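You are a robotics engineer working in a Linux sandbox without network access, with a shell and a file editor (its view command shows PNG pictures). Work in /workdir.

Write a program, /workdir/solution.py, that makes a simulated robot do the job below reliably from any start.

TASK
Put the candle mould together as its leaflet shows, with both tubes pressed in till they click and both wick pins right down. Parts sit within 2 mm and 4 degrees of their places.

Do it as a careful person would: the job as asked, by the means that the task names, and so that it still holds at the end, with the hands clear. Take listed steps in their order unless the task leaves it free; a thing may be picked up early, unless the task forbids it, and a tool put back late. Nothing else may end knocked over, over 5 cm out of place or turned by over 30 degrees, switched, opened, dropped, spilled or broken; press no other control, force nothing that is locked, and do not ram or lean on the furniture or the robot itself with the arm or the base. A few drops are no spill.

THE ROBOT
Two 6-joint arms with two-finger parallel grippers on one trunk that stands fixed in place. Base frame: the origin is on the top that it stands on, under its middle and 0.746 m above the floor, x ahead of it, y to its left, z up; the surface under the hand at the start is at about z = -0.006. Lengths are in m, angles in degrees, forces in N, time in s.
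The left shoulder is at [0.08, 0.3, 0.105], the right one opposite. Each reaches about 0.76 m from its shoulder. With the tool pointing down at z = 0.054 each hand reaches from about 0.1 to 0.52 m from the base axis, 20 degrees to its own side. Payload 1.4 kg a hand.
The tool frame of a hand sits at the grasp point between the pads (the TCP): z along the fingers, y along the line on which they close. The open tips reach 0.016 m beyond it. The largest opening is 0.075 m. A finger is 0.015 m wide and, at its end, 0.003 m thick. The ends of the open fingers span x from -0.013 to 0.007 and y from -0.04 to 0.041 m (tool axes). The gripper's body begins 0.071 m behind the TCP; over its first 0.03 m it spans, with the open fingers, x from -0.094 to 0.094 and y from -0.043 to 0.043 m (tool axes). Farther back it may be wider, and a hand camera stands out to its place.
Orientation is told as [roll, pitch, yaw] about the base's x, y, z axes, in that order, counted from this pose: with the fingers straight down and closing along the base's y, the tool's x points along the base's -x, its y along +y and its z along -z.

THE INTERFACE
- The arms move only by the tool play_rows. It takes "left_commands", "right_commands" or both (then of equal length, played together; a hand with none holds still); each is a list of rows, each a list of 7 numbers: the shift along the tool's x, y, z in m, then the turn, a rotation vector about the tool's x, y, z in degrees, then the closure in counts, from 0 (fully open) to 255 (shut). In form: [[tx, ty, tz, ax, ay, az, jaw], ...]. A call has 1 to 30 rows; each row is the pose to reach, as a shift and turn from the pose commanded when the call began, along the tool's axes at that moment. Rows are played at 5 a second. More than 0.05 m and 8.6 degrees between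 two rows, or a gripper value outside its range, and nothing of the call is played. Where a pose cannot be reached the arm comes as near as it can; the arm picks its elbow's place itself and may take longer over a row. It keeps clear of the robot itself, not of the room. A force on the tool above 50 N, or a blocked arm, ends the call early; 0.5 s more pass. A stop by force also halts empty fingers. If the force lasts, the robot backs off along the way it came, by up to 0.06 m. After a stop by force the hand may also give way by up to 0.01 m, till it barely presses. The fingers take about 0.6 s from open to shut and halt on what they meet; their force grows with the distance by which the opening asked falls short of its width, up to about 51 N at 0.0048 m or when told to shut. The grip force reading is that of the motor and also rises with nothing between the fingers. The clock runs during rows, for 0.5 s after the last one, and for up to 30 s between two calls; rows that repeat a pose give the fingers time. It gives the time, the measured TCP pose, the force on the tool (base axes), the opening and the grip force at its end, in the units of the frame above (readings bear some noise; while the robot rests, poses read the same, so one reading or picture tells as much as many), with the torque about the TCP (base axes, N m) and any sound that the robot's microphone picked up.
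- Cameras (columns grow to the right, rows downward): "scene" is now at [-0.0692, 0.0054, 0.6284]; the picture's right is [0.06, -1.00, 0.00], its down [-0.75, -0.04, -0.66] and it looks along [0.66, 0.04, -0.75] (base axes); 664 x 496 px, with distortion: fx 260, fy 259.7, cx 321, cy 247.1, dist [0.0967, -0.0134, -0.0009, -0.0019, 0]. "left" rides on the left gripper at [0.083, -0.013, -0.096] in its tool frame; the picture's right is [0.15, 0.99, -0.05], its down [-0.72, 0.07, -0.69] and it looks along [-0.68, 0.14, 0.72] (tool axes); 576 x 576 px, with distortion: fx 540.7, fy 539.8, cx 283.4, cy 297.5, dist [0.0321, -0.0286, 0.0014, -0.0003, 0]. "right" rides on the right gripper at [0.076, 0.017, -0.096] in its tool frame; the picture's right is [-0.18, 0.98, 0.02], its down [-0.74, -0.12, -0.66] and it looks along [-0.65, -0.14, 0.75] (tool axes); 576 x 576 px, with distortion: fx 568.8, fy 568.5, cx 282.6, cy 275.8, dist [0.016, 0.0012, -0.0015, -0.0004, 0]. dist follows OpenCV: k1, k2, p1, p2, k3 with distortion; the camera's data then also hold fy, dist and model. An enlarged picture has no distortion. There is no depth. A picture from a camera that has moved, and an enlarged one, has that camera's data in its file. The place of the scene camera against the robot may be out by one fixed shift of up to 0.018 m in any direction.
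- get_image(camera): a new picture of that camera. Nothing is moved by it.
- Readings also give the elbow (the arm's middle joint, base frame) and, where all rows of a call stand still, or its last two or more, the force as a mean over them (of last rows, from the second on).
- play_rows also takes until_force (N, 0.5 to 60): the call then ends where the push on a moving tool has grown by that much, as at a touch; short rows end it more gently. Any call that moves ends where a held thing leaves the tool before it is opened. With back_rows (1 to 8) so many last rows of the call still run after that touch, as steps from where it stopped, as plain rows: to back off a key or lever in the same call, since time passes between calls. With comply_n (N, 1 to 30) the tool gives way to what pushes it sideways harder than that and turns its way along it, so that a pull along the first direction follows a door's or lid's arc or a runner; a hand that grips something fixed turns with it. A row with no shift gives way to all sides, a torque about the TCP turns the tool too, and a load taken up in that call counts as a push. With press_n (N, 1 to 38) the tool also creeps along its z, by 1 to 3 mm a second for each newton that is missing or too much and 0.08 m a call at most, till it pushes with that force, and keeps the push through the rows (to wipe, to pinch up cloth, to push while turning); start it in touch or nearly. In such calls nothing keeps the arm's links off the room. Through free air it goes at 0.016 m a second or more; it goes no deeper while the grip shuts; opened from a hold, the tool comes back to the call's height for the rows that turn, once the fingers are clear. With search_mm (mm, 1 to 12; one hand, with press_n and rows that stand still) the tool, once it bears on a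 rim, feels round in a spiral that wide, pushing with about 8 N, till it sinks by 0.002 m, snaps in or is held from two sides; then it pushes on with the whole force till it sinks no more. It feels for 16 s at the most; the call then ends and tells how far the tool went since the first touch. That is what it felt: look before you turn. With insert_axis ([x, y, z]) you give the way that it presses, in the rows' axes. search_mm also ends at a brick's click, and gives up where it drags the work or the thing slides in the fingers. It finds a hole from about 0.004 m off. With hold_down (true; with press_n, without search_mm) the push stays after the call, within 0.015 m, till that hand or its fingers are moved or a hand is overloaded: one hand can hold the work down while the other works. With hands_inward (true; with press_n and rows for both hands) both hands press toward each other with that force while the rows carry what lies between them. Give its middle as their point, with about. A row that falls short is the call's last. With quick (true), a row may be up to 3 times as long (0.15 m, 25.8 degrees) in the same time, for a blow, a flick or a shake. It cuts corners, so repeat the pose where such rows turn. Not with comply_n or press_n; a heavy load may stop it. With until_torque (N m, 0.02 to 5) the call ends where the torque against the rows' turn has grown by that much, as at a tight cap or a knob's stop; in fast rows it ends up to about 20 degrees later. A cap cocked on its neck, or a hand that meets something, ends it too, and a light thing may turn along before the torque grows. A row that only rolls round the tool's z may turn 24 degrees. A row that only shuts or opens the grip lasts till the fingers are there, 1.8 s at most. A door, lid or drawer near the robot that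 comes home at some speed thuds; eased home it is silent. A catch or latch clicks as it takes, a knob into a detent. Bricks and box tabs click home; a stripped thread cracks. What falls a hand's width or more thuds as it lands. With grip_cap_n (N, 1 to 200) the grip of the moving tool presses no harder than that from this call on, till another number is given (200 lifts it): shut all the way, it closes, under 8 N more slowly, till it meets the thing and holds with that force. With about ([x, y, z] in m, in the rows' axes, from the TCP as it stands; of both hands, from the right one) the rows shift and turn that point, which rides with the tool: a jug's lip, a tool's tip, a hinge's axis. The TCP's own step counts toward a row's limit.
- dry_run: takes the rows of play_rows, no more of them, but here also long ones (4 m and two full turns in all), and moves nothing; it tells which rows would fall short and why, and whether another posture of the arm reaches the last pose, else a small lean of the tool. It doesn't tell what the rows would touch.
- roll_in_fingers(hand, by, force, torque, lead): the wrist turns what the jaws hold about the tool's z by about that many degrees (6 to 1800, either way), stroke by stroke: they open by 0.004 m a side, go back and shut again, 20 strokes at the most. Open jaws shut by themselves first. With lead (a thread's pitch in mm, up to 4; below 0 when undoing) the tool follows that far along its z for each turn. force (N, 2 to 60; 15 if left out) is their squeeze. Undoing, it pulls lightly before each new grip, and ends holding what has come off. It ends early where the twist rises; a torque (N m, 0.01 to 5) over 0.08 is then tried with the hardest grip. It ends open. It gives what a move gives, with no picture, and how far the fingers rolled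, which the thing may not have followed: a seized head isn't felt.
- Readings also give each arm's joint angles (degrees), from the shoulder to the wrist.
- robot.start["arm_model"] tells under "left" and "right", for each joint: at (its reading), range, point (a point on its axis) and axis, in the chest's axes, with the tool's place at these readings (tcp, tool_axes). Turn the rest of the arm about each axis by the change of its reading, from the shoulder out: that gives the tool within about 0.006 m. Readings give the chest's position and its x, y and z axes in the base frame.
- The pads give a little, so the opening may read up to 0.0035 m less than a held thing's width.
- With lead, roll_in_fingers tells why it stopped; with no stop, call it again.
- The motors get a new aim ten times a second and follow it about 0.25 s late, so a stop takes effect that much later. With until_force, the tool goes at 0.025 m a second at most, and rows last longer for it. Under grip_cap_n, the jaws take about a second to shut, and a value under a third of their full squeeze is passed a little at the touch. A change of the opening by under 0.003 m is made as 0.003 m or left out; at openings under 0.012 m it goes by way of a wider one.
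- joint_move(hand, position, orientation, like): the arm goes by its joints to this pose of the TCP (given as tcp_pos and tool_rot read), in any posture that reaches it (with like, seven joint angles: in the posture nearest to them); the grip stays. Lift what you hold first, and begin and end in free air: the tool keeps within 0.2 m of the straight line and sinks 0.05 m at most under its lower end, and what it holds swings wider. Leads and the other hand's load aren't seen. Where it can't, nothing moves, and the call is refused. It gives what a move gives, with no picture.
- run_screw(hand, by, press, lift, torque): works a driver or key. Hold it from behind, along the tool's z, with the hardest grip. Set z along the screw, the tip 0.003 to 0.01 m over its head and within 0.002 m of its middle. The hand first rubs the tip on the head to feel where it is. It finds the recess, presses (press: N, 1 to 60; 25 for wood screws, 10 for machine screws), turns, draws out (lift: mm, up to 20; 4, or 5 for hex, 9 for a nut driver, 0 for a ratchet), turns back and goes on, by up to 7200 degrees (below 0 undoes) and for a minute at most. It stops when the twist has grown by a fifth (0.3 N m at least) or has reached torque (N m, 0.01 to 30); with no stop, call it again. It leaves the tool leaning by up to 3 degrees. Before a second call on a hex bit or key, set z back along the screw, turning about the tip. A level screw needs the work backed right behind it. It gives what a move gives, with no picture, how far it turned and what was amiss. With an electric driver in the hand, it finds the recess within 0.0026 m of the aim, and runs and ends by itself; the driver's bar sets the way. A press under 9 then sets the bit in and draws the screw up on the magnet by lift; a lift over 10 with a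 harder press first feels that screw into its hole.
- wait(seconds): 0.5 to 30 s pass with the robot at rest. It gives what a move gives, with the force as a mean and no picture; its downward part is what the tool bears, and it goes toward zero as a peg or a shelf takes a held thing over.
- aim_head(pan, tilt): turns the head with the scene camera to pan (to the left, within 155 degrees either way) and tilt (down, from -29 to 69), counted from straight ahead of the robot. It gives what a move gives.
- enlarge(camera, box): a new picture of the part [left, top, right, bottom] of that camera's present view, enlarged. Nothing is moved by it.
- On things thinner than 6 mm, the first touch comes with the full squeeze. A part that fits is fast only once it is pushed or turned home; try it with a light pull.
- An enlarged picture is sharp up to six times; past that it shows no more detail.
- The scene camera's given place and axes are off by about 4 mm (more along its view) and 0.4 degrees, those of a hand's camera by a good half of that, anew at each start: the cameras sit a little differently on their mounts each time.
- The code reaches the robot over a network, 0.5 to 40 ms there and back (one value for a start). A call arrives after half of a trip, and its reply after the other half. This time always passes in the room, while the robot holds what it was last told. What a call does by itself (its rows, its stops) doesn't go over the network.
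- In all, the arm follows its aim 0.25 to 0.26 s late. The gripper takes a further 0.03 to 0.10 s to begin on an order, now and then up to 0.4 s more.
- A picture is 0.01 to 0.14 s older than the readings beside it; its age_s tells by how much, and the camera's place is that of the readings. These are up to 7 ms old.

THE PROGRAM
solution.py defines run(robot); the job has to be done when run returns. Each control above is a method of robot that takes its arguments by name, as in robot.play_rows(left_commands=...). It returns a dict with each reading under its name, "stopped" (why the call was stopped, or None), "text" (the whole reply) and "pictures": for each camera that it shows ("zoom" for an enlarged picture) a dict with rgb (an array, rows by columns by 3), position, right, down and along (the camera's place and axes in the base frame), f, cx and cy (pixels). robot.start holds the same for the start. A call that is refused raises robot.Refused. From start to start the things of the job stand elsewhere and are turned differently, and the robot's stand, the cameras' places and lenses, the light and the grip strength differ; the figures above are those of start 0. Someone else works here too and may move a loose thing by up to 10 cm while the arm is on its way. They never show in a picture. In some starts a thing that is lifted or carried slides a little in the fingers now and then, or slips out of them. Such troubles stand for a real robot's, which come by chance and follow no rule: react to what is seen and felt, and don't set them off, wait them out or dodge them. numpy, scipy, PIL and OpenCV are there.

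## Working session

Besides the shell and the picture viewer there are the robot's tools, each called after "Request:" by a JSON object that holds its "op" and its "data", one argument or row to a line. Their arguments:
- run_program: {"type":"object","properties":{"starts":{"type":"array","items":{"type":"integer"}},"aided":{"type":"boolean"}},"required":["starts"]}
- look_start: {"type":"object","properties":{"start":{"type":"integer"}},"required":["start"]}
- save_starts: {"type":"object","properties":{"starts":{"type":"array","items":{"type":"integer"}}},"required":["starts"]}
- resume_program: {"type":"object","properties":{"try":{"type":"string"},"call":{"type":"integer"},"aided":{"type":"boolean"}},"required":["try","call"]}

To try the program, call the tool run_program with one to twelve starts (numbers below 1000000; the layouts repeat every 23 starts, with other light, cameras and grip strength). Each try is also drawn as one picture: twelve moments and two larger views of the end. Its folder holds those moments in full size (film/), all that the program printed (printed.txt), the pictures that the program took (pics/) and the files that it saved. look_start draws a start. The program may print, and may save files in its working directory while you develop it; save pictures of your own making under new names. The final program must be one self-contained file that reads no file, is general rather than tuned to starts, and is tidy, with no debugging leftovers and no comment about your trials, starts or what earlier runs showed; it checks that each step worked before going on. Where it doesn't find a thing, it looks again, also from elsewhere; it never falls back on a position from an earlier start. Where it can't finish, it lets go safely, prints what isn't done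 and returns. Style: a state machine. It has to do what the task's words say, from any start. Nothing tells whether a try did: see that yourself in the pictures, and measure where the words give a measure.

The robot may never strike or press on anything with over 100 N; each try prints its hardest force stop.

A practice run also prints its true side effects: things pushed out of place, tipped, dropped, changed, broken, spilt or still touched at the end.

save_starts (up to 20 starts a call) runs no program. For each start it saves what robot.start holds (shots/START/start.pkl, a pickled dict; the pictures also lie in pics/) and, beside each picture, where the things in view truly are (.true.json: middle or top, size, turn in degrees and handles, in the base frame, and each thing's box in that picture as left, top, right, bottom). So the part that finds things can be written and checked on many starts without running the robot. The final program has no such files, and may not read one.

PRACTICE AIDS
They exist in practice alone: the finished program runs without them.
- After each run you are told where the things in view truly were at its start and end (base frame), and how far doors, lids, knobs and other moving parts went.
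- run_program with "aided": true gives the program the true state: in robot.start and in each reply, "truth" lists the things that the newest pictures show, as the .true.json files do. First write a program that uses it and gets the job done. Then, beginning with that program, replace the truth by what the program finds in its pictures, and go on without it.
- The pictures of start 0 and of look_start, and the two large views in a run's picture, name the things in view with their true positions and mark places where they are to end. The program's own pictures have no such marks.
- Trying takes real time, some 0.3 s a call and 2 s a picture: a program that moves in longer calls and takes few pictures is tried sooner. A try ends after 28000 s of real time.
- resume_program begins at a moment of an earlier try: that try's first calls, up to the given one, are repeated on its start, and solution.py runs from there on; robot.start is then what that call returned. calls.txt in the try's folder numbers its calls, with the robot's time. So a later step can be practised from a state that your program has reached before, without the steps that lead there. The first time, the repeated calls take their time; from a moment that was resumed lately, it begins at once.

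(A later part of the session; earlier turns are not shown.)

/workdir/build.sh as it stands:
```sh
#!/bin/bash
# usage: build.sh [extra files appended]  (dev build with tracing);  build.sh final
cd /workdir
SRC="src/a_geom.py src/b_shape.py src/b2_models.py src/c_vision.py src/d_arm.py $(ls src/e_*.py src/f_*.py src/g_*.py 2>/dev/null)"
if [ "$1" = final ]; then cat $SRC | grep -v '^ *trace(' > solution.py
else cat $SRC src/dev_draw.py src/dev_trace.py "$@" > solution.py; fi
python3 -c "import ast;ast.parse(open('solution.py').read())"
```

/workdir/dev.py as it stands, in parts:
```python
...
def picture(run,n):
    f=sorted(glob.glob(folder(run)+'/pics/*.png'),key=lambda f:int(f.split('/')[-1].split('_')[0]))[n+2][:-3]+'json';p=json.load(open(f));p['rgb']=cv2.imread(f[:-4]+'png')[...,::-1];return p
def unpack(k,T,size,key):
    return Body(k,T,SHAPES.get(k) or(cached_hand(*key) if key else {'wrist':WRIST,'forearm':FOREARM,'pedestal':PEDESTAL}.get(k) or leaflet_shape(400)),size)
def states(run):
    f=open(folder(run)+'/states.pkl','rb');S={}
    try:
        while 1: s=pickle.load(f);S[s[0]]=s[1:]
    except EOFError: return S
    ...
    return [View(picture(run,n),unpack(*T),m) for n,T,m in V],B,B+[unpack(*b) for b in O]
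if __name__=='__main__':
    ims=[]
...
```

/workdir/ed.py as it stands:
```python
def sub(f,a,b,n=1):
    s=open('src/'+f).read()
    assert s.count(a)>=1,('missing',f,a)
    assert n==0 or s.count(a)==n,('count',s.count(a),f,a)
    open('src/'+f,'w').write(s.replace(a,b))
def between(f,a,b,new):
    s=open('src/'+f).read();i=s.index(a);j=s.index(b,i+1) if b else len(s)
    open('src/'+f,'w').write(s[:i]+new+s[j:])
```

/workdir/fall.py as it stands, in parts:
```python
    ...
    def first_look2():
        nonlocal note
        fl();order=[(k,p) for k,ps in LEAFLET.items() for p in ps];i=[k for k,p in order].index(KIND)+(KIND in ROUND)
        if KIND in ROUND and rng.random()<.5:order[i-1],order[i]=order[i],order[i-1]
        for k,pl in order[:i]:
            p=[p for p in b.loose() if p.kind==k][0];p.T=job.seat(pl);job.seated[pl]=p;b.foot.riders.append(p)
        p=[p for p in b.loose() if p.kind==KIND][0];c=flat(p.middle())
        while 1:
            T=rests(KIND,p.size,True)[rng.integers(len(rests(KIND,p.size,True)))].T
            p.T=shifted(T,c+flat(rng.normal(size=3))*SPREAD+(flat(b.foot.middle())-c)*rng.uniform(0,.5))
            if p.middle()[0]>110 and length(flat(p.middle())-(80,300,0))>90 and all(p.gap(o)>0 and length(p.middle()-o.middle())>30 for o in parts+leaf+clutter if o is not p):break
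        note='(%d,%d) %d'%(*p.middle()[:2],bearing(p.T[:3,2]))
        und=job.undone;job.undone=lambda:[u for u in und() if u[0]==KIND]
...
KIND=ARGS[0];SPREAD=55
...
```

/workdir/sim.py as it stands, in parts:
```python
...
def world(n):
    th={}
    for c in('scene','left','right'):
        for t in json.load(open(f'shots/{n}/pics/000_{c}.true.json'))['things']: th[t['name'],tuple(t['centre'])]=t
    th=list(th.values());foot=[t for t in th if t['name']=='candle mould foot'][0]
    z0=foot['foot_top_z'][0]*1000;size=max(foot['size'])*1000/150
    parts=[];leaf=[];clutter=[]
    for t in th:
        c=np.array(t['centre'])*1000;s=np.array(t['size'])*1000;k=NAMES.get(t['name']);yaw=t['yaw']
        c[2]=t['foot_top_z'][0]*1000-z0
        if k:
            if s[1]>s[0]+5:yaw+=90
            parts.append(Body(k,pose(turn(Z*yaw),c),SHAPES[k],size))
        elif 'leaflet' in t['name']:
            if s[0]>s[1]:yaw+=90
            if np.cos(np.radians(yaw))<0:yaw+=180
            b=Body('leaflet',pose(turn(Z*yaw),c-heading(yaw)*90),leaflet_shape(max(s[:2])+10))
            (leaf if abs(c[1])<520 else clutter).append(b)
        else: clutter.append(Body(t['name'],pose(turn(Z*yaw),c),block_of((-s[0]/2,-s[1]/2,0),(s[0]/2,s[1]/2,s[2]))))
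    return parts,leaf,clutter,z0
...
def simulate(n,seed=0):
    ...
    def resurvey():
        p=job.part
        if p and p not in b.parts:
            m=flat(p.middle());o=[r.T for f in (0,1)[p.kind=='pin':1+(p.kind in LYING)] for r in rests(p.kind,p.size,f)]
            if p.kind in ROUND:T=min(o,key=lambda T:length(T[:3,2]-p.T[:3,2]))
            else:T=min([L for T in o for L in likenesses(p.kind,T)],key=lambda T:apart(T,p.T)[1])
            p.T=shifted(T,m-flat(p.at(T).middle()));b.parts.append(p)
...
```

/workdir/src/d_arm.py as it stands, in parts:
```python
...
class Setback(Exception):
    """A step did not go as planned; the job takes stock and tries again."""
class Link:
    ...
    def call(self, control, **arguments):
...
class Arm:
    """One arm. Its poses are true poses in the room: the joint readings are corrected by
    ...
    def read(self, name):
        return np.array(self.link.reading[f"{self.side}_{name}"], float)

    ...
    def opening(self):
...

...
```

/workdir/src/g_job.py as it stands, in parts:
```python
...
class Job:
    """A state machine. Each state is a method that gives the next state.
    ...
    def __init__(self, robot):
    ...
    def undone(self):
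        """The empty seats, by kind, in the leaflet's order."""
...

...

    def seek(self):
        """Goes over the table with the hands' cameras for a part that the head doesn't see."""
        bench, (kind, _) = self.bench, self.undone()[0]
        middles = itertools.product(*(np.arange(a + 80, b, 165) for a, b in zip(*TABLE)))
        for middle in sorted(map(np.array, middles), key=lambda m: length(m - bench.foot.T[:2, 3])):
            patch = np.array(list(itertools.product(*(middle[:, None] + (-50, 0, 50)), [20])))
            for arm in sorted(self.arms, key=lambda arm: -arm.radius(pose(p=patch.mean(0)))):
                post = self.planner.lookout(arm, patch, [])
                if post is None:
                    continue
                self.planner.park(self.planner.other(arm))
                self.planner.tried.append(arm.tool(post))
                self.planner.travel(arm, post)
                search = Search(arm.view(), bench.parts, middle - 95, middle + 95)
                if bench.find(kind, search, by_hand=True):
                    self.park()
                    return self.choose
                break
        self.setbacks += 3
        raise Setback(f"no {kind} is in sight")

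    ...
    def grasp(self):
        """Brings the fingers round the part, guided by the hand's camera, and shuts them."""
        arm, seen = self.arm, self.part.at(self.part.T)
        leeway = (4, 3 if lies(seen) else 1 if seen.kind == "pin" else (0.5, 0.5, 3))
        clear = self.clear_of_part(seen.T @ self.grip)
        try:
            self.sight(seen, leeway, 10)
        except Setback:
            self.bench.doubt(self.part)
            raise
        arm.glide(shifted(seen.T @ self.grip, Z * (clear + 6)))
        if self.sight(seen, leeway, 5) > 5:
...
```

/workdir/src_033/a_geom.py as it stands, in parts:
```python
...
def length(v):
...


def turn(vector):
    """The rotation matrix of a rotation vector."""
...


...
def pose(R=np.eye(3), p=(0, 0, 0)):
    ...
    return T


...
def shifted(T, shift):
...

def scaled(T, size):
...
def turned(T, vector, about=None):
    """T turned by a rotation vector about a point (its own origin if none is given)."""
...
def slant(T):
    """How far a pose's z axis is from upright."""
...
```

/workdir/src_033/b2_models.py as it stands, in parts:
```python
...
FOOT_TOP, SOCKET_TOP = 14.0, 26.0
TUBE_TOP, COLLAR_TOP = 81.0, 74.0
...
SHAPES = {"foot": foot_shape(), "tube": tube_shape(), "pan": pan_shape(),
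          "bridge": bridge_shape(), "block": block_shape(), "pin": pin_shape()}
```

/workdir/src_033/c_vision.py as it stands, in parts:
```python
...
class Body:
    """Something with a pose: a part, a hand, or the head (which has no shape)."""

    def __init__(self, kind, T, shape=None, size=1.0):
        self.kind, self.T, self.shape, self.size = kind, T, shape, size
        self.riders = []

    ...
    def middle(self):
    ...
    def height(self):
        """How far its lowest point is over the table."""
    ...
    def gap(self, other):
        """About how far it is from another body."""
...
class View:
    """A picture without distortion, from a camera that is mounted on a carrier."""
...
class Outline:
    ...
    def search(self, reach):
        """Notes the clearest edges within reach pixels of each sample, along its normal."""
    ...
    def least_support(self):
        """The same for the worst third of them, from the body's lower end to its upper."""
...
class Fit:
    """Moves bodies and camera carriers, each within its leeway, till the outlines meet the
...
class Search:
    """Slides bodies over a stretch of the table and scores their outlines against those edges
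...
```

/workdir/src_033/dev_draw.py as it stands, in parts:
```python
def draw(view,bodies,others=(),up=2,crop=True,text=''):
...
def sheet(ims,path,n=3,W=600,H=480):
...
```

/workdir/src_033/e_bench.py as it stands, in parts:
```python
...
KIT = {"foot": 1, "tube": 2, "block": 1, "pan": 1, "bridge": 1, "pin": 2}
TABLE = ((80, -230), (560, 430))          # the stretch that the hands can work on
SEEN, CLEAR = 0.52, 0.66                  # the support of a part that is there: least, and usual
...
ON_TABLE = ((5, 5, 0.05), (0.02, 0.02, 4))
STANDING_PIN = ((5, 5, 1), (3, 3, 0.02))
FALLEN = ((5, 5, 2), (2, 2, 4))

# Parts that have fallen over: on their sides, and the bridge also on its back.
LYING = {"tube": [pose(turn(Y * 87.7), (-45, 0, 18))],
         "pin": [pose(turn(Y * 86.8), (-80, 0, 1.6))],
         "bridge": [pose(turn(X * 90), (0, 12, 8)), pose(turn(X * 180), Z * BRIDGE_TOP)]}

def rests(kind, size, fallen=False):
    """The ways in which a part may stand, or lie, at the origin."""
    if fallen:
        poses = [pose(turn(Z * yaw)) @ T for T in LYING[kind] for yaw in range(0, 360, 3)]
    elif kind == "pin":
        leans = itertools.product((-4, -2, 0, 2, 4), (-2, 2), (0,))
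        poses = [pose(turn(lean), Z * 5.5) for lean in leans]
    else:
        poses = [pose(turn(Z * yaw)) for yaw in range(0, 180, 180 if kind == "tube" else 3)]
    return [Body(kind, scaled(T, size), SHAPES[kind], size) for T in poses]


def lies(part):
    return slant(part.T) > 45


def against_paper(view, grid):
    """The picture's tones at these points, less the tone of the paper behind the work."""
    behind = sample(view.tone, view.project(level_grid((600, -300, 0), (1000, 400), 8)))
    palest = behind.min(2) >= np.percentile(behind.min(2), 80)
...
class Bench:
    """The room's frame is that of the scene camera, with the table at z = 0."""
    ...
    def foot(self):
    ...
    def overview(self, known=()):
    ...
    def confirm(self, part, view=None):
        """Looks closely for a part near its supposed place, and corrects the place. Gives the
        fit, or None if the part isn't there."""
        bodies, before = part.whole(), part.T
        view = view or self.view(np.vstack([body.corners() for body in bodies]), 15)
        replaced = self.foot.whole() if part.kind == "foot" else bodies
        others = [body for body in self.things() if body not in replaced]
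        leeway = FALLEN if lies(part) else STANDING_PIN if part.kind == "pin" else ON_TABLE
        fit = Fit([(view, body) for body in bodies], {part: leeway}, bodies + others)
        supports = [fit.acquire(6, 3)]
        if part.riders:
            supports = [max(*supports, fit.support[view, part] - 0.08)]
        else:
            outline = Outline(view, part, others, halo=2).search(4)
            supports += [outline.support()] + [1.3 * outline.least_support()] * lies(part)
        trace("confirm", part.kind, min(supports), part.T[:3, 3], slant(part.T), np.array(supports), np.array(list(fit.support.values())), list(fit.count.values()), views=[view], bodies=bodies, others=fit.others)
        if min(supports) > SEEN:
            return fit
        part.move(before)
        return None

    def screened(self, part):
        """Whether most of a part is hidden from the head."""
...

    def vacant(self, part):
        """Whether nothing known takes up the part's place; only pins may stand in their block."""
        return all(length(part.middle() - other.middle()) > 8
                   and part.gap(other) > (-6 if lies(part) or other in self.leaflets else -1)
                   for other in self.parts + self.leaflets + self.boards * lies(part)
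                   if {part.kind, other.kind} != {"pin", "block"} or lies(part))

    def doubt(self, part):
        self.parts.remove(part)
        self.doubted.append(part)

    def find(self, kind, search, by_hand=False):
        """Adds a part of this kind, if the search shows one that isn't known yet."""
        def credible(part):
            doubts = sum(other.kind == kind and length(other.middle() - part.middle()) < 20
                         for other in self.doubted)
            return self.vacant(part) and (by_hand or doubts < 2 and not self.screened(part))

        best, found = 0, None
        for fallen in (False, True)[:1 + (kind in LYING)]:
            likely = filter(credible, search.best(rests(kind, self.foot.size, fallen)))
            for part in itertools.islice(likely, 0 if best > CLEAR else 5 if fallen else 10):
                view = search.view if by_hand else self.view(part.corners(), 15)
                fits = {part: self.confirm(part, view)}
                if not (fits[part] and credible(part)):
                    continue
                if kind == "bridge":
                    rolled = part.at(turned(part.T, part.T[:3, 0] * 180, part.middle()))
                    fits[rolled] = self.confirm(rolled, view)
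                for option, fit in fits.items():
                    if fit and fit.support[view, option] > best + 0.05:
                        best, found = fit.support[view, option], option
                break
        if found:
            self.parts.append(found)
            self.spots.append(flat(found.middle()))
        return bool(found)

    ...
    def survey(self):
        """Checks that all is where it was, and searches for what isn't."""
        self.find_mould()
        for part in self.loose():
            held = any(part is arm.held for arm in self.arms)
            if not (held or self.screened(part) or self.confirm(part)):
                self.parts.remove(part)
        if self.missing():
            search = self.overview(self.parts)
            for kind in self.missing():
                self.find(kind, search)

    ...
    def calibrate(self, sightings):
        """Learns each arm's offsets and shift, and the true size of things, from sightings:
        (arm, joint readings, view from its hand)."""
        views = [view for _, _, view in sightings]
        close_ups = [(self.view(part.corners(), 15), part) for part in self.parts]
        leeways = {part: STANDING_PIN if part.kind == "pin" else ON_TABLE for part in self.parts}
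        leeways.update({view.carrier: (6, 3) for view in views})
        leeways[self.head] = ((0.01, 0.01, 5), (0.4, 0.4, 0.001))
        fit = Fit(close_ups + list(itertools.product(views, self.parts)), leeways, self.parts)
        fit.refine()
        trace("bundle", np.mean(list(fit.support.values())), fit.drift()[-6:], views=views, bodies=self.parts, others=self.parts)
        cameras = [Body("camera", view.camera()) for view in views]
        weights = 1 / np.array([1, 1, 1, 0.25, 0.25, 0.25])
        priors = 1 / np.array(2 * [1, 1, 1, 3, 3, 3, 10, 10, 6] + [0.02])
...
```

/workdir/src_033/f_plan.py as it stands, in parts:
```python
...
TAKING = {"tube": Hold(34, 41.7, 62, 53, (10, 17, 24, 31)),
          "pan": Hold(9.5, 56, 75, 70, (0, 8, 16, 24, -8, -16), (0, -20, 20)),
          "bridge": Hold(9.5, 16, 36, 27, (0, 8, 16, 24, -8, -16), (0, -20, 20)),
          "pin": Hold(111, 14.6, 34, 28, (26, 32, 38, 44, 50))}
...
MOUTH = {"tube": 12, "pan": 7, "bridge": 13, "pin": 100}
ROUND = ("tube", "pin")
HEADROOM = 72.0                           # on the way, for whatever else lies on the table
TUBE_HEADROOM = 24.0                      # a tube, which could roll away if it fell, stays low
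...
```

```bash
cd /workdir && python3 - <<'EOF'
from ed import *
sub('f_plan.py','ROUND = ("tube", "pin")\n','')
sub('e_bench.py','TABLE = ((80','ROUND = ("tube", "pin")\nTABLE = ((80')
sub('e_bench.py','FALLEN = ((5, 5, 2), (2, 2, 4))\n','FALLEN = ((5, 5, 2), (2, 2, 4))\nPROPPED = (8, 6)\n')
between('e_bench.py','def rests(kind','def lies(part)','''def standing(kind):
    if kind == "pin":
        leans = itertools.product((-4, -2, 0, 2, 4), (-2, 2), (0,))
        return STANDING_PIN, [pose(turn(lean), Z * 5.5) for lean in leans]
    return ON_TABLE, [pose(turn(Z * yaw)) for yaw in range(0, 180, 180 if kind == "tube" else 3)]


def fallen(kind):
    ways = itertools.product(LYING.get(kind, ()), range(0, 360, 3))
    return FALLEN, [pose(turn(Z * yaw)) @ T for T, yaw in ways]


def propped(kind):
    """With one side up on something else."""
    level = fallen(kind)[1] + ([] if kind in ROUND else standing(kind)[1])
    rolls = range(-28, 29, 14) if kind == "pan" else (0,)
    poses = []
    for T, pitch, roll in itertools.product(level, range(-24, 25, 12), rolls):
        along = T[:3, 2 if kind in ROUND else 0]
        T = turned(T, along * roll + np.cross(Z, along) * pitch)
        poses.append(shifted(T, -Z * Body(kind, T, SHAPES[kind]).height()))
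    return PROPPED, poses


def perched(kind):
    """Askew on top of the mould."""
    return PROPPED, [shifted(T, Z * (FOOT_TOP + TUBE_TOP)) for T in propped(kind)[1]]


@functools.lru_cache(maxsize=None)
def rests(kind, size, manner=standing):
    """A part at the origin, in each of the poses in which it may rest in this manner."""
    leeway, poses = manner(kind)
    return [Body(kind, scaled(T, size), SHAPES[kind], size, leeway) for T in poses]


''')
sub('c_vision.py','''    def __init__(self, kind, T, shape=None, size=1.0):
        self.kind, self.T, self.shape, self.size = kind, T, shape, size
''','''    def __init__(self, kind, T, shape=None, size=1.0, leeway=None):
        self.kind, self.T, self.shape, self.size = kind, T, shape, size
        self.leeway = leeway    # how freely it can lie where it was found; see Fit
''')
sub('e_bench.py','''        leeway = FALLEN if lies(part) else STANDING_PIN if part.kind == "pin" else ON_TABLE
        fit = Fit([(view, body) for body in bodies], {part: leeway}, bodies + others)''','''        fit = Fit([(view, body) for body in bodies], {part: part.leeway}, bodies + others)''')
sub('e_bench.py','{part: STANDING_PIN if part.kind == "pin" else ON_TABLE for part in self.parts}','{part: part.leeway for part in self.parts}')
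sub('e_bench.py','''def lies(part):
    return slant(part.T) > 45
''','''def lies(part):
    return slant(part.T) > 45


def tumbled(part):
    return part.leeway in (FALLEN, PROPPED)
''')
sub('e_bench.py','outline.least_support()] * lies(part)','outline.least_support()] * tumbled(part)')
between('e_bench.py','    def vacant(self','    def doubt(self','''    def vacant(self, part):
        """Whether nothing known takes up the part's place; only pins may stand in their block."""
        return all(length(part.middle() - other.middle()) > 8
                   and part.gap(other) > (-6 if tumbled(part) or other in self.leaflets else -1)
                   for other in self.parts + self.leaflets + self.boards * tumbled(part)
                   if {part.kind, other.kind} != {"pin", "block"} or tumbled(part))

    def upheld(self, part):
        return part.leeway != PROPPED or any(part.gap(other) < 12 for other in self.parts)

''')
between('e_bench.py','    def find(self','                view = search.view if','''    def find(self, kind, search, manners):
        """Adds a part of this kind, if the search shows one that isn't known yet."""
        by_hand = search.view.carrier is not self.head

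        def credible(part):
            doubts = sum(other.kind == kind and length(other.middle() - part.middle()) < 20
                         for other in self.doubted)
            return (self.upheld(part) and self.vacant(part)
                    and (by_hand or doubts < 2 and not self.screened(part)))

        best, found = 0, None
        for manner in manners:
            likely = filter(credible, search.best(rests(kind, self.foot.size, manner)))
            for part in itertools.islice(likely, 0 if best > CLEAR else 8):
''')
sub('e_bench.py','self.find(kind, search)','self.find(kind, search, (standing, fallen))')
sub('g_job.py','leeway = (4, 3 if lies(seen) else','leeway = (4, 3 if tumbled(seen) else')
between('g_job.py','    def seek(self):','        middles = itertools.product(*(np.arange','''    def seek(self):
        """Searches for a part that isn't simply on the table: on and against other things, and
        then with the hands' cameras, which go over the table patch by patch."""
        bench, (kind, _) = self.bench, self.undone()[0]
        manners = (standing, fallen, propped, perched)
        if bench.find(kind, bench.overview(bench.parts), manners[2:]):
            return self.choose
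''')
sub('g_job.py','bench.find(kind, search, by_hand=True)','bench.find(kind, search, manners)')
EOF
sed -i "s/for f in (0,1)\[p.kind/for f in (standing,fallen)[p.kind/; s/SHAPES\[k\],size))$/SHAPES[k],size,ON_TABLE))/" sim.py; sed -i 's/p.size,True)/p.size,fallen)/g' fall.py
cat > t_prop.py <<'EOF'
# python3 t_prop.py RUN TAG KIND [manners]: redo find() on the overview just before confirm TAG
exec(open('dev.py').read().split('if __name__')[0])
run,tag,kind=sys.argv[1],int(sys.argv[2]),sys.argv[3]
V,B,O=states(run)[tag];n,car,m=V[0];O=[unpack(*b) for b in O]
hand=car[0]!='head'
view=View(picture(run,n-(not hand)),unpack(*car),m)
b=Bench(None,[]);b.head=view.carrier if not hand else None;b.parts=[o for o in O if o.kind in KIT];b.things=lambda:O
b.view=lambda *a:view
ims=[]
def trace(*a,views=(),bodies=(),others=()):
    print(*a);ims.append(draw(views[0],bodies,others,text='%.2f'%a[2],crop=True))
t=time.time()
c=B[0][1][:2,3]
s=Search(view,b.parts,*((c-95,c+95) if hand else TABLE))
print(b.find(kind,s,[globals()[x] for x in sys.argv[4:]] or (propped,perched)),time.time()-t)
sheet(ims[:6],'v/a.jpg',3,520,460)
EOF
python3 t_prop.py 030_start313 72 pan
```

```text
confirm pan 0.7826315068697685 [270.86 136.77   6.36] 11.482905314455904 [0.78 0.79 0.99] [0.78] [506]
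True 18.33405303955078
```

View /workdir/v/a.jpg

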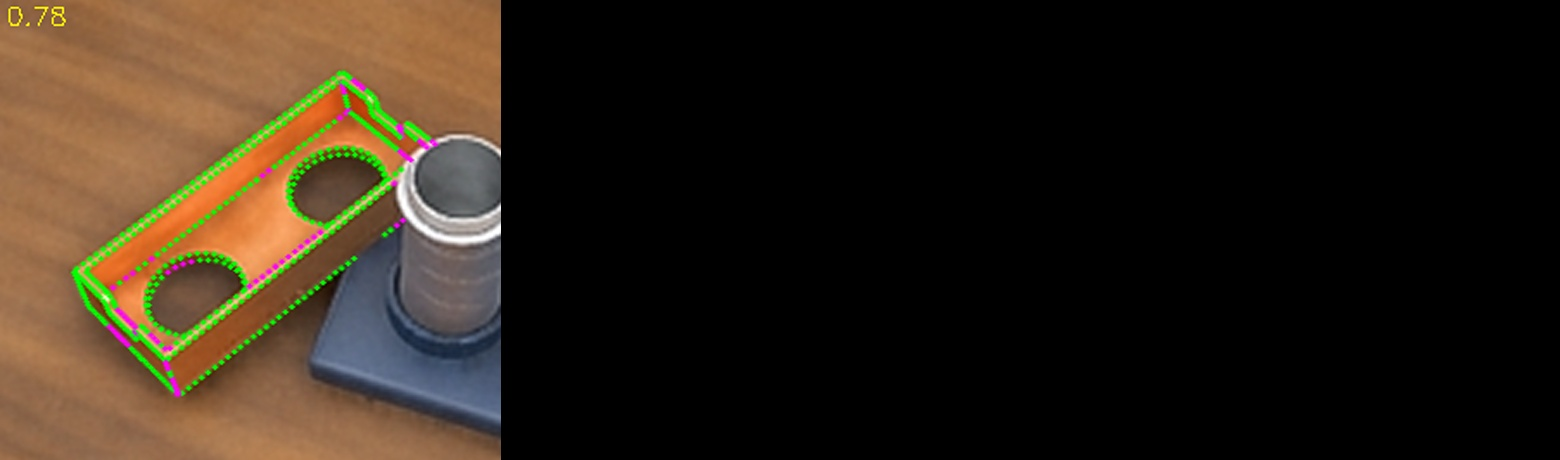

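```bash
cd /workdir && cat > src/dev_drop.py <<'EOF'


_DROP={}
_aim=Arm.aim_at
_carry=Job.carry
def _carry2(self):
    if 'rng' not in _DROP:
        _DROP['rng']=rng=np.random.default_rng(int(abs(sum(self.link.start['left_tcp_pos'])*1e4))+int(self.link.start['pictures']['scene']['rgb'][::50,::50].sum())*0+SEED)
        _DROP['todo']=[k for k,p in DROPS if rng.random()<p] or [DROPS[0][0]]
    if self.part.kind in _DROP['todo'] and self.hold in TAKING.values():
        _DROP['todo'].remove(self.part.kind); _DROP['now']=_DROP['rng'].uniform(*SHARE); self.setbacks=0
    return _carry(self)
_carry2.__name__='carry'
Job.carry=_carry2
def _aim2(self,aims):
    if self.held and _DROP.get('now') and len(aims)>6:
        n=max(2,int(len(aims)*_DROP.pop('now')))
        _aim(self,aims[:n])
        trace("SETBACK","DROP",self.held.kind,self.held.T[:3,3].round())
        jaw=int(255*(1-min(75,self.opening()+14)/75))
        side=(self.command[:3,:3].T@np.array([*_DROP['rng'].normal(size=2)*KICK,0])/1000).tolist()
        self.link.call("play_rows",**{self.side+"_commands":[[0]*6+[jaw],side+[0]*3+[jaw],side+[0]*3+[jaw],side+[0]*3+[jaw],[0]*6+[jaw]]+[[0]*6+[255]]*4})
        raise Setback("left")
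    return _aim(self,aims)
Arm.aim_at=_aim2
Job.PATIENCE=7
DROPS=[('pan',1.1),('pan',.6),('bridge',1.1),('bridge',.6),('pin',1.1)];SHARE=(.15,.85);KICK=3;SEED=0
EOF
./build.sh src/dev_drop.py
```

```text
(no output)
```

Request:
{"op": "run_program", "data": {
  "starts": [1,2,4,5,7,8,10,13]
}}

```text
start 1: the program ran to its end; ended at 1173 s after 328 calls; force stops 0; side effects: mould pan was dropped, not set down; picture: runs/035_start1/film.png
truly, at the start (base frame, m): candle mould foot middle [0.269, 0.12, 0.01], turned -115.0 degrees; copper pouring pan middle [0.418, 0.293, 0.008], turned -85.0 degrees; wooden wick bridge middle [0.295, -0.034, 0.006], turned -6.0 degrees; wick pin middle [0.403, 0.124, 0.066], turned -49.0 degrees; wick pin middle [0.438, 0.084, 0.066], turned -49.0 degrees; tin mould tube middle [0.329, 0.242, 0.039], turned -89.0 degrees; tin mould tube middle [0.331, 0.348, 0.039], turned -78.0 degrees; small wheel middle [0.399, -0.24, 0.035], turned -83.0 degrees; blue steel anchor middle [0.489, -0.227, 0.033], turned -83.0 degrees; clock back plate middle [0.4, -0.396, 0.051], turned -83.0 degrees; peg board middle [0.38, -0.192, 0.012], turned -83.0 degrees; great wheel middle [0.29, -0.203, 0.035], turned -83.0 degrees; minute wheel middle [0.386, -0.141, 0.035], turned -83.0 degrees; escape wheel middle [0.477, -0.132, 0.035], turned -83.0 degrees; wick pin block middle [0.421, 0.106, 0.017], turned 41.0 degrees; clockwork leaflet middle [0.666, -0.364, 0.132], turned -83.0 degrees
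truly, at the end (base frame, m): candle mould foot middle [0.269, 0.12, 0.01], turned -115.0 degrees; copper pouring pan middle [0.336, 0.239, 0.008], turned 151.0 degrees; wooden wick bridge middle [0.295, -0.034, 0.006], turned -6.0 degrees; wick pin middle [0.403, 0.124, 0.066], turned -49.0 degrees; wick pin middle [0.438, 0.084, 0.066], turned -49.0 degrees; tin mould tube middle [0.254, 0.087, 0.054], turned -143.0 degrees; tin mould tube middle [0.284, 0.153, 0.054], turned -103.0 degrees; clock back plate middle [0.4, -0.396, 0.051], turned -83.0 degrees; small wheel middle [0.399, -0.24, 0.035], turned -83.0 degrees; great wheel middle [0.29, -0.203, 0.035], turned -83.0 degrees; clock dial middle [0.477, -0.568, 0.001], turned -113.0 degrees; peg board middle [0.38, -0.192, 0.012], turned -83.0 degrees; blue steel anchor middle [0.489, -0.227, 0.033], turned -83.0 degrees; minute wheel middle [0.386, -0.141, 0.035], turned -83.0 degrees; clock front plate middle [0.47, -0.725, 0.017], turned -83.0 degrees; plate rest middle [0.47, -0.725, 0.003], turned -83.0 degrees
Setback in carry: left
Setback in carry: the left arm was stopped: stopped in row 1 (left hand): the held thing left the tool; the commanded pose is now the measured one
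Setback in seek: no pan is in sight
Setback in grasp: the left hand doesn't see the pan
Setback in grasp: the left hand doesn't see the pan
Not done: 1 of 1 pan seats still to fill.
Not done: 1 of 1 bridge seats still to fill.
Not done: 2 of 2 pin seats still to fill.

start 2: the program ran to its end; ended at 999 s after 479 calls; force stops 0; side effects: none; picture: runs/035_start2/film.png
truly, at the start (base frame, m): candle mould foot middle [0.233, 0.084, 0.01], turned -103.0 degrees; copper pouring pan middle [0.431, 0.231, 0.008], turned -101.0 degrees; wooden wick bridge middle [0.298, -0.082, 0.006], turned -31.0 degrees; wick pin middle [0.377, 0.113, 0.065], turned -104.0 degrees; wick pin middle [0.367, 0.065, 0.065], turned -104.0 degrees; tin mould tube middle [0.246, 0.249, 0.039], turned -94.0 degrees; tin mould tube middle [0.294, 0.328, 0.039], turned -125.0 degrees; blue steel anchor middle [0.388, -0.289, 0.034], turned -95.0 degrees; escape wheel middle [0.396, -0.194, 0.036], turned -95.0 degrees; small wheel middle [0.298, -0.283, 0.036], turned -95.0 degrees; minute wheel middle [0.306, -0.184, 0.036], turned -95.0 degrees; peg board middle [0.289, -0.233, 0.012], turned -95.0 degrees; clockwork leaflet middle [0.535, -0.459, 0.133], turned -95.0 degrees; clock back plate middle [0.281, -0.437, 0.056], turned -93.0 degrees; wick pin block middle [0.373, 0.088, 0.017], turned -14.0 degrees; great wheel middle [0.2, -0.225, 0.036], turned -95.0 degrees
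truly, at the end (base frame, m): candle mould foot middle [0.233, 0.084, 0.01], turned -103.0 degrees; copper pouring pan middle [0.232, 0.084, 0.099], turned 77.0 degrees; wooden wick bridge middle [0.229, 0.068, 0.108], turned -101.0 degrees; wick pin middle [0.377, 0.113, 0.065], turned -104.0 degrees; wick pin middle [0.367, 0.065, 0.065], turned -104.0 degrees; tin mould tube middle [0.225, 0.05, 0.053], turned -158.0 degrees; tin mould tube middle [0.24, 0.119, 0.053], turned -157.0 degrees; clock back plate middle [0.281, -0.437, 0.056], turned -93.0 degrees; small wheel middle [0.298, -0.283, 0.036], turned -95.0 degrees; blue steel anchor middle [0.388, -0.289, 0.034], turned -95.0 degrees; clock dial middle [0.315, -0.624, 0.002], turned -48.0 degrees; clockwork leaflet middle [0.535, -0.459, 0.133], turned -95.0 degrees; great wheel middle [0.2, -0.225, 0.036], turned -95.0 degrees; peg board middle [0.289, -0.233, 0.012], turned -95.0 degrees; minute wheel middle [0.306, -0.184, 0.036], turned -95.0 degrees; escape wheel middle [0.396, -0.194, 0.036], turned -95.0 degrees
Setback in carry: left
Setback in carry: left
Setback in carry: left
Setback in grasp: the left hand doesn't see the bridge
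Setback in grasp: the left hand doesn't see the bridge
Setback in grasp: the left hand doesn't see the bridge
Setback in grasp: the left hand doesn't see the bridge
Setback in choose: no bridge can be taken
Not done: 1 of 1 bridge seats still to fill.
Not done: 2 of 2 pin seats still to fill.

start 4: the program ran to its end; ended at 465 s after 266 calls; force stops 0; side effects: none; picture: runs/035_start4/film.png
truly, at the start (base frame, m): candle mould foot middle [0.339, 0.05, 0.01], turned -75.0 degrees; copper pouring pan middle [0.471, 0.198, 0.008], turned -92.0 degrees; wooden wick bridge middle [0.212, -0.085, 0.006], turned -12.0 degrees; wick pin middle [0.447, -0.014, 0.066], turned -103.0 degrees; wick pin middle [0.436, -0.066, 0.066], turned -103.0 degrees; tin mould tube middle [0.227, 0.136, 0.04], turned -125.0 degrees; tin mould tube middle [0.35, 0.306, 0.04], turned -83.0 degrees; blue steel anchor middle [0.39, -0.33, 0.032], turned -100.0 degrees; escape wheel middle [0.406, -0.244, 0.032], turned -100.0 degrees; small wheel middle [0.309, -0.317, 0.032], turned -100.0 degrees; minute wheel middle [0.324, -0.228, 0.032], turned -100.0 degrees; peg board middle [0.305, -0.271, 0.011], turned -100.0 degrees; great wheel middle [0.224, -0.257, 0.032], turned -100.0 degrees; clock back plate middle [0.305, -0.473, 0.052], turned -101.0 degrees; clockwork leaflet middle [0.53, -0.518, 0.124], turned -100.0 degrees; wick pin block middle [0.444, -0.038, 0.018], turned -13.0 degrees
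truly, at the end (base frame, m): candle mould foot middle [0.339, 0.05, 0.01], turned -75.0 degrees; copper pouring pan middle [0.412, 0.079, 0.016], turned -68.0 degrees; wooden wick bridge middle [0.212, -0.085, 0.006], turned -12.0 degrees; wick pin middle [0.448, -0.016, 0.066], turned -103.0 degrees; wick pin middle [0.436, -0.067, 0.066], turned -103.0 degrees; tin mould tube middle [0.348, 0.015, 0.054], turned -127.0 degrees; tin mould tube middle [0.329, 0.084, 0.054], turned -113.0 degrees; clock back plate middle [0.305, -0.473, 0.052], turned -101.0 degrees; small wheel middle [0.309, -0.317, 0.032], turned -100.0 degrees; blue steel anchor middle [0.39, -0.33, 0.032], turned -100.0 degrees; great wheel middle [0.224, -0.257, 0.032], turned -100.0 degrees; peg board middle [0.305, -0.271, 0.011], turned -100.0 degrees; clock dial middle [0.303, -0.657, 0.002], turned -127.0 degrees; minute wheel middle [0.324, -0.228, 0.032], turned -100.0 degrees; clockwork leaflet middle [0.53, -0.518, 0.124], turned -100.0 degrees; escape wheel middle [0.406, -0.244, 0.032], turned -100.0 degrees
Setback in grasp: the left hand doesn't see the tube
Setback in carry: left
Setback in choose: no pan can be taken
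Setback in choose: no pan can be taken
Setback in choose: no pan can be taken
Not done: 1 of 1 pan seats still to fill.
Not done: 1 of 1 bridge seats still to fill.
Not done: 2 of 2 pin seats still to fill.

start 5: the program ran to its end; ended at 951 s after 546 calls; force stops 0; side effects: none; picture: runs/035_start5/film.png
truly, at the start (base frame, m): candle mould foot middle [0.27, 0.039, 0.012], turned -115.0 degrees; copper pouring pan middle [0.475, 0.189, 0.01], turned -83.0 degrees; wooden wick bridge middle [0.222, -0.083, 0.008], turned -10.0 degrees; wick pin middle [0.429, 0.037, 0.063], turned -77.0 degrees; wick pin middle [0.44, -0.006, 0.063], turned -77.0 degrees; tin mould tube middle [0.263, 0.172, 0.038], turned -51.0 degrees; tin mould tube middle [0.376, 0.195, 0.038], turned -116.0 degrees; blue steel anchor middle [0.411, -0.336, 0.034], turned -96.0 degrees; escape wheel middle [0.42, -0.251, 0.034], turned -96.0 degrees; small wheel middle [0.33, -0.329, 0.034], turned -96.0 degrees; minute wheel middle [0.339, -0.241, 0.034], turned -96.0 degrees; peg board middle [0.324, -0.284, 0.013], turned -96.0 degrees; great wheel middle [0.244, -0.276, 0.034], turned -96.0 degrees; clock back plate middle [0.26, -0.5, 0.059], turned -79.0 degrees; clockwork leaflet middle [0.565, -0.515, 0.13], turned -96.0 degrees; wick pin block middle [0.435, 0.016, 0.018], turned 13.0 degrees
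truly, at the end (base frame, m): candle mould foot middle [0.27, 0.039, 0.012], turned -115.0 degrees; copper pouring pan middle [0.27, 0.039, 0.095], turned -116.0 degrees; wooden wick bridge middle [0.411, 0.189, 0.007], turned 58.0 degrees; wick pin middle [0.429, 0.037, 0.063], turned -77.0 degrees; wick pin middle [0.44, -0.006, 0.063], turned -77.0 degrees; tin mould tube middle [0.256, 0.009, 0.052], turned -115.0 degrees; tin mould tube middle [0.284, 0.069, 0.052], turned -139.0 degrees; clock back plate middle [0.26, -0.5, 0.059], turned -79.0 degrees; small wheel middle [0.33, -0.329, 0.034], turned -96.0 degrees; great wheel middle [0.244, -0.276, 0.034], turned -96.0 degrees; blue steel anchor middle [0.411, -0.336, 0.034], turned -96.0 degrees; peg board middle [0.324, -0.284, 0.013], turned -96.0 degrees; minute wheel middle [0.339, -0.241, 0.034], turned -96.0 degrees; clock dial middle [0.332, -0.658, 0.004], turned -107.0 degrees; escape wheel middle [0.42, -0.251, 0.034], turned -96.0 degrees; clockwork leaflet middle [0.565, -0.515, 0.13], turned -96.0 degrees
Setback in carry: left
Setback in carry: left
Setback in grasp: the right hand doesn't see the bridge
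Setback in carry: left
Setback in grasp: the left hand doesn't get to the bridge
Setback in grasp: the left hand doesn't get to the bridge
Setback in divert: the left arm was stopped: stopped in row 7 (left hand): the held thing left the tool; the commanded pose is now the measured one
Setback in grasp: the left hand doesn't get to the bridge
Not done: 1 of 1 bridge seats still to fill.
Not done: 2 of 2 pin seats still to fill.

start 7: the program ran to its end; ended at 840 s after 562 calls; force stops 0; side effects: wick pin was dropped, not set down; picture: runs/035_start7/film.png
truly, at the start (base frame, m): candle mould foot middle [0.313, 0.09, 0.004], turned -47.0 degrees; copper pouring pan middle [0.461, 0.251, 0.002], turned -121.0 degrees; wooden wick bridge middle [0.258, -0.082, 0.0], turned -48.0 degrees; wick pin middle [0.435, 0.062, 0.055], turned -77.0 degrees; wick pin middle [0.448, 0.018, 0.055], turned -77.0 degrees; tin mould tube middle [0.428, 0.157, 0.03], turned -106.0 degrees; tin mould tube middle [0.231, 0.294, 0.03], turned -96.0 degrees; blue steel anchor middle [0.432, -0.294, 0.029], turned -92.0 degrees; small wheel middle [0.347, -0.293, 0.029], turned -92.0 degrees; escape wheel middle [0.437, -0.204, 0.029], turned -92.0 degrees; minute wheel middle [0.35, -0.199, 0.029], turned -92.0 degrees; peg board middle [0.336, -0.245, 0.006], turned -92.0 degrees; great wheel middle [0.251, -0.242, 0.029], turned -92.0 degrees; clock back plate middle [0.288, -0.444, 0.046], turned -95.0 degrees; clockwork leaflet middle [0.591, -0.453, 0.126], turned -91.0 degrees; wick pin block middle [0.44, 0.041, 0.011], turned 13.0 degrees
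truly, at the end (base frame, m): candle mould foot middle [0.313, 0.09, 0.004], turned -47.0 degrees; copper pouring pan middle [0.313, 0.09, 0.087], turned 133.0 degrees; wooden wick bridge middle [0.313, 0.09, 0.093], turned -47.0 degrees; wick pin middle [0.336, 0.066, 0.063], turned -97.0 degrees; wick pin middle [0.395, 0.039, 0.018], turned -154.0 degrees; tin mould tube middle [0.336, 0.066, 0.044], turned -124.0 degrees; tin mould tube middle [0.291, 0.114, 0.044], turned -156.0 degrees; clock back plate middle [0.288, -0.444, 0.046], turned -95.0 degrees; small wheel middle [0.347, -0.293, 0.029], turned -92.0 degrees; great wheel middle [0.251, -0.242, 0.029], turned -92.0 degrees; blue steel anchor middle [0.432, -0.294, 0.029], turned -92.0 degrees; clock dial middle [0.361, -0.641, -0.003], turned -44.0 degrees; peg board middle [0.336, -0.245, 0.006], turned -92.0 degrees; minute wheel middle [0.35, -0.199, 0.029], turned -92.0 degrees; clockwork leaflet middle [0.591, -0.453, 0.126], turned -91.0 degrees; escape wheel middle [0.437, -0.204, 0.029], turned -92.0 degrees
Setback in carry: left
Setback in carry: left
Setback in carry: left
Setback in grasp: the left hand doesn't see the pin
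Setback in grasp: the left hand doesn't see the pin
Setback in choose: no pin can be taken
Setback in choose: no pin can be taken
Not done: 1 of 2 pin seats still to fill.

start 8: the program ran to its end; ended at 1412 s after 1056 calls; force stops 0; side effects: none; picture: runs/035_start8/film.png
truly, at the start (base frame, m): candle mould foot middle [0.26, 0.041, 0.013], turned -100.0 degrees; copper pouring pan middle [0.439, 0.19, 0.011], turned -86.0 degrees; wooden wick bridge middle [0.193, -0.071, 0.009], turned -43.0 degrees; wick pin middle [0.374, 0.029, 0.068], turned -81.0 degrees; wick pin middle [0.384, -0.021, 0.068], turned -81.0 degrees; tin mould tube middle [0.309, 0.198, 0.042], turned -109.0 degrees; tin mould tube middle [0.332, 0.264, 0.042], turned -126.0 degrees; escape wheel middle [0.376, -0.251, 0.035], turned -108.0 degrees; blue steel anchor middle [0.349, -0.334, 0.034], turned -108.0 degrees; minute wheel middle [0.297, -0.224, 0.035], turned -108.0 degrees; small wheel middle [0.27, -0.311, 0.035], turned -108.0 degrees; peg board middle [0.272, -0.264, 0.014], turned -108.0 degrees; great wheel middle [0.194, -0.239, 0.035], turned -108.0 degrees; clockwork leaflet middle [0.48, -0.533, 0.126], turned -102.0 degrees; clock back plate middle [0.232, -0.478, 0.062], turned -110.0 degrees; wick pin block middle [0.38, 0.003, 0.02], turned 9.0 degrees
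truly, at the end (base frame, m): candle mould foot middle [0.26, 0.041, 0.013], turned -100.0 degrees; copper pouring pan middle [0.259, 0.041, 0.103], turned 80.0 degrees; wooden wick bridge middle [0.259, 0.042, 0.111], turned -100.0 degrees; wick pin middle [0.253, 0.007, 0.079], turned -32.0 degrees; wick pin middle [0.264, 0.0, 0.081], turned -68.0 degrees; tin mould tube middle [0.266, 0.076, 0.056], turned -55.0 degrees; tin mould tube middle [0.254, 0.006, 0.056], turned 151.0 degrees; clock back plate middle [0.232, -0.478, 0.062], turned -110.0 degrees; small wheel middle [0.27, -0.311, 0.035], turned -108.0 degrees; blue steel anchor middle [0.349, -0.334, 0.034], turned -108.0 degrees; clockwork leaflet middle [0.48, -0.533, 0.126], turned -102.0 degrees; peg board middle [0.272, -0.264, 0.014], turned -108.0 degrees; great wheel middle [0.194, -0.239, 0.035], turned -108.0 degrees; minute wheel middle [0.297, -0.224, 0.035], turned -108.0 degrees; escape wheel middle [0.376, -0.251, 0.035], turned -108.0 degrees; clock dial middle [0.224, -0.688, 0.004], turned -107.0 degrees
Setback in grasp: the left hand doesn't see the tube
Setback in carry: the left arm was stopped: stopped in row 5 (left hand): the held thing left the tool; the commanded pose is now the measured one
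Setback in carry: left
Setback in carry: left
Setback in grasp: the right hand doesn't get to the bridge
Setback in carry: left
Setback in align: the pin doesn't come over its seat
Setback in enter: the pin doesn't enter its seat
Setback in inspect: no more parts sit right than before
Setback in inspect: no more parts sit right than before
Setback in inspect: no more parts sit right than before
Setback in grasp: the right hand doesn't get to the pin
Setback in grasp: the left hand doesn't get to the pin
Not done: 2 of 2 pin seats still to fill.

start 10: the program ran to its end; ended at 370 s after 222 calls; force stops 0; side effects: mould pan was dropped, not set down; picture: runs/035_start10/film.png
truly, at the start (base frame, m): candle mould foot middle [0.25, 0.136, 0.007], turned -87.0 degrees; copper pouring pan middle [0.419, 0.243, 0.005], turned -75.0 degrees; wooden wick bridge middle [0.3, -0.054, 0.002], turned 2.0 degrees; wick pin middle [0.426, 0.12, 0.063], turned -103.0 degrees; wick pin middle [0.414, 0.068, 0.063], turned -103.0 degrees; tin mould tube middle [0.227, 0.267, 0.036], turned -91.0 degrees; tin mould tube middle [0.305, 0.297, 0.036], turned -56.0 degrees; blue steel anchor middle [0.389, -0.295, 0.029], turned -96.0 degrees; escape wheel middle [0.398, -0.2, 0.032], turned -96.0 degrees; small wheel middle [0.298, -0.288, 0.032], turned -96.0 degrees; minute wheel middle [0.308, -0.189, 0.032], turned -96.0 degrees; peg board middle [0.29, -0.237, 0.009], turned -96.0 degrees; clockwork leaflet middle [0.532, -0.468, 0.131], turned -96.0 degrees; wick pin block middle [0.42, 0.096, 0.014], turned -13.0 degrees; great wheel middle [0.2, -0.228, 0.032], turned -96.0 degrees; clock back plate middle [0.237, -0.438, 0.048],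 turned -93.0 degrees
truly, at the end (base frame, m): candle mould foot middle [0.25, 0.136, 0.007], turned -87.0 degrees; copper pouring pan middle [0.323, 0.208, 0.005], turned -72.0 degrees; wooden wick bridge middle [0.3, -0.054, 0.002], turned 2.0 degrees; wick pin middle [0.426, 0.12, 0.063], turned -103.0 degrees; wick pin middle [0.414, 0.068, 0.063], turned -103.0 degrees; tin mould tube middle [0.252, 0.1, 0.051], turned -146.0 degrees; tin mould tube middle [0.248, 0.172, 0.051], turned -63.0 degrees; clock back plate middle [0.237, -0.438, 0.048], turned -93.0 degrees; small wheel middle [0.298, -0.288, 0.032], turned -96.0 degrees; blue steel anchor middle [0.389, -0.295, 0.029], turned -96.0 degrees; clock dial middle [0.297, -0.634, -0.001], turned -88.0 degrees; clockwork leaflet middle [0.532, -0.468, 0.131], turned -96.0 degrees; great wheel middle [0.2, -0.228, 0.032], turned -96.0 degrees; peg board middle [0.29, -0.237, 0.009], turned -96.0 degrees; minute wheel middle [0.308, -0.189, 0.032], turned -96.0 degrees; escape wheel middle [0.398, -0.2, 0.032], turned -96.0 degrees
Setback in carry: left
Setback in choose: no pan can be taken
Setback in choose: no pan can be taken
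Setback in choose: no pan can be taken
Not done: 1 of 1 pan seats still to fill.
Not done: 1 of 1 bridge seats still to fill.
Not done: 2 of 2 pin seats still to fill.

start 13: the program ran to its end; ended at 988 s after 672 calls; force stops 0; side effects: none; picture: runs/035_start13/film.png
truly, at the start (base frame, m): candle mould foot middle [0.236, 0.112, 0.011], turned -94.0 degrees; copper pouring pan middle [0.398, 0.259, 0.009], turned -82.0 degrees; wooden wick bridge middle [0.17, -0.068, 0.007], turned -38.0 degrees; wick pin middle [0.344, 0.105, 0.065], turned -85.0 degrees; wick pin middle [0.348, 0.055, 0.065], turned -85.0 degrees; tin mould tube middle [0.308, 0.231, 0.039], turned -81.0 degrees; tin mould tube middle [0.224, 0.233, 0.039], turned -98.0 degrees; blue steel anchor middle [0.393, -0.286, 0.036], turned -93.0 degrees; small wheel middle [0.307, -0.283, 0.035], turned -93.0 degrees; escape wheel middle [0.399, -0.196, 0.035], turned -93.0 degrees; minute wheel middle [0.313, -0.189, 0.035], turned -93.0 degrees; peg board middle [0.298, -0.235, 0.013], turned -93.0 degrees; clockwork leaflet middle [0.544, -0.455, 0.127], turned -94.0 degrees; clock back plate middle [0.287, -0.45, 0.053], turned -94.0 degrees; great wheel middle [0.212, -0.23, 0.035], turned -93.0 degrees; candle mould leaflet middle [0.569, 0.129, 0.127], turned -92.0 degrees
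truly, at the end (base frame, m): candle mould foot middle [0.236, 0.112, 0.011], turned -94.0 degrees; copper pouring pan middle [0.236, 0.111, 0.098], turned -95.0 degrees; wooden wick bridge middle [0.236, 0.111, 0.106], turned -95.0 degrees; wick pin middle [0.239, 0.145, 0.074], turned 147.0 degrees; wick pin middle [0.233, 0.077, 0.074], turned -129.0 degrees; tin mould tube middle [0.239, 0.146, 0.053], turned -97.0 degrees; tin mould tube middle [0.234, 0.077, 0.053], turned -146.0 degrees; clock back plate middle [0.287, -0.45, 0.053], turned -94.0 degrees; small wheel middle [0.307, -0.283, 0.035], turned -93.0 degrees; blue steel anchor middle [0.393, -0.286, 0.036], turned -93.0 degrees; clock dial middle [0.307, -0.64, 0.003], turned -48.0 degrees; great wheel middle [0.212, -0.23, 0.035], turned -93.0 degrees; clockwork leaflet middle [0.544, -0.455, 0.127], turned -94.0 degrees; peg board middle [0.298, -0.235, 0.013], turned -93.0 degrees; minute wheel middle [0.313, -0.189, 0.035], turned -93.0 degrees; escape wheel middle [0.399, -0.196, 0.035], turned -93.0 degrees
Setback in carry: the left arm was stopped: stopped in row 4 (left hand): the held thing left the tool; the commanded pose is now the measured one
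Setback in lift: the left arm was stopped: stopped in row 7 (left hand): the held thing left the tool; the commanded pose is now the measured one
Setback in carry: left
Setback in carry: left
Setback in choose: no pin can be taken
Setback in choose: no pin can be taken
The candle mould is put together.
```

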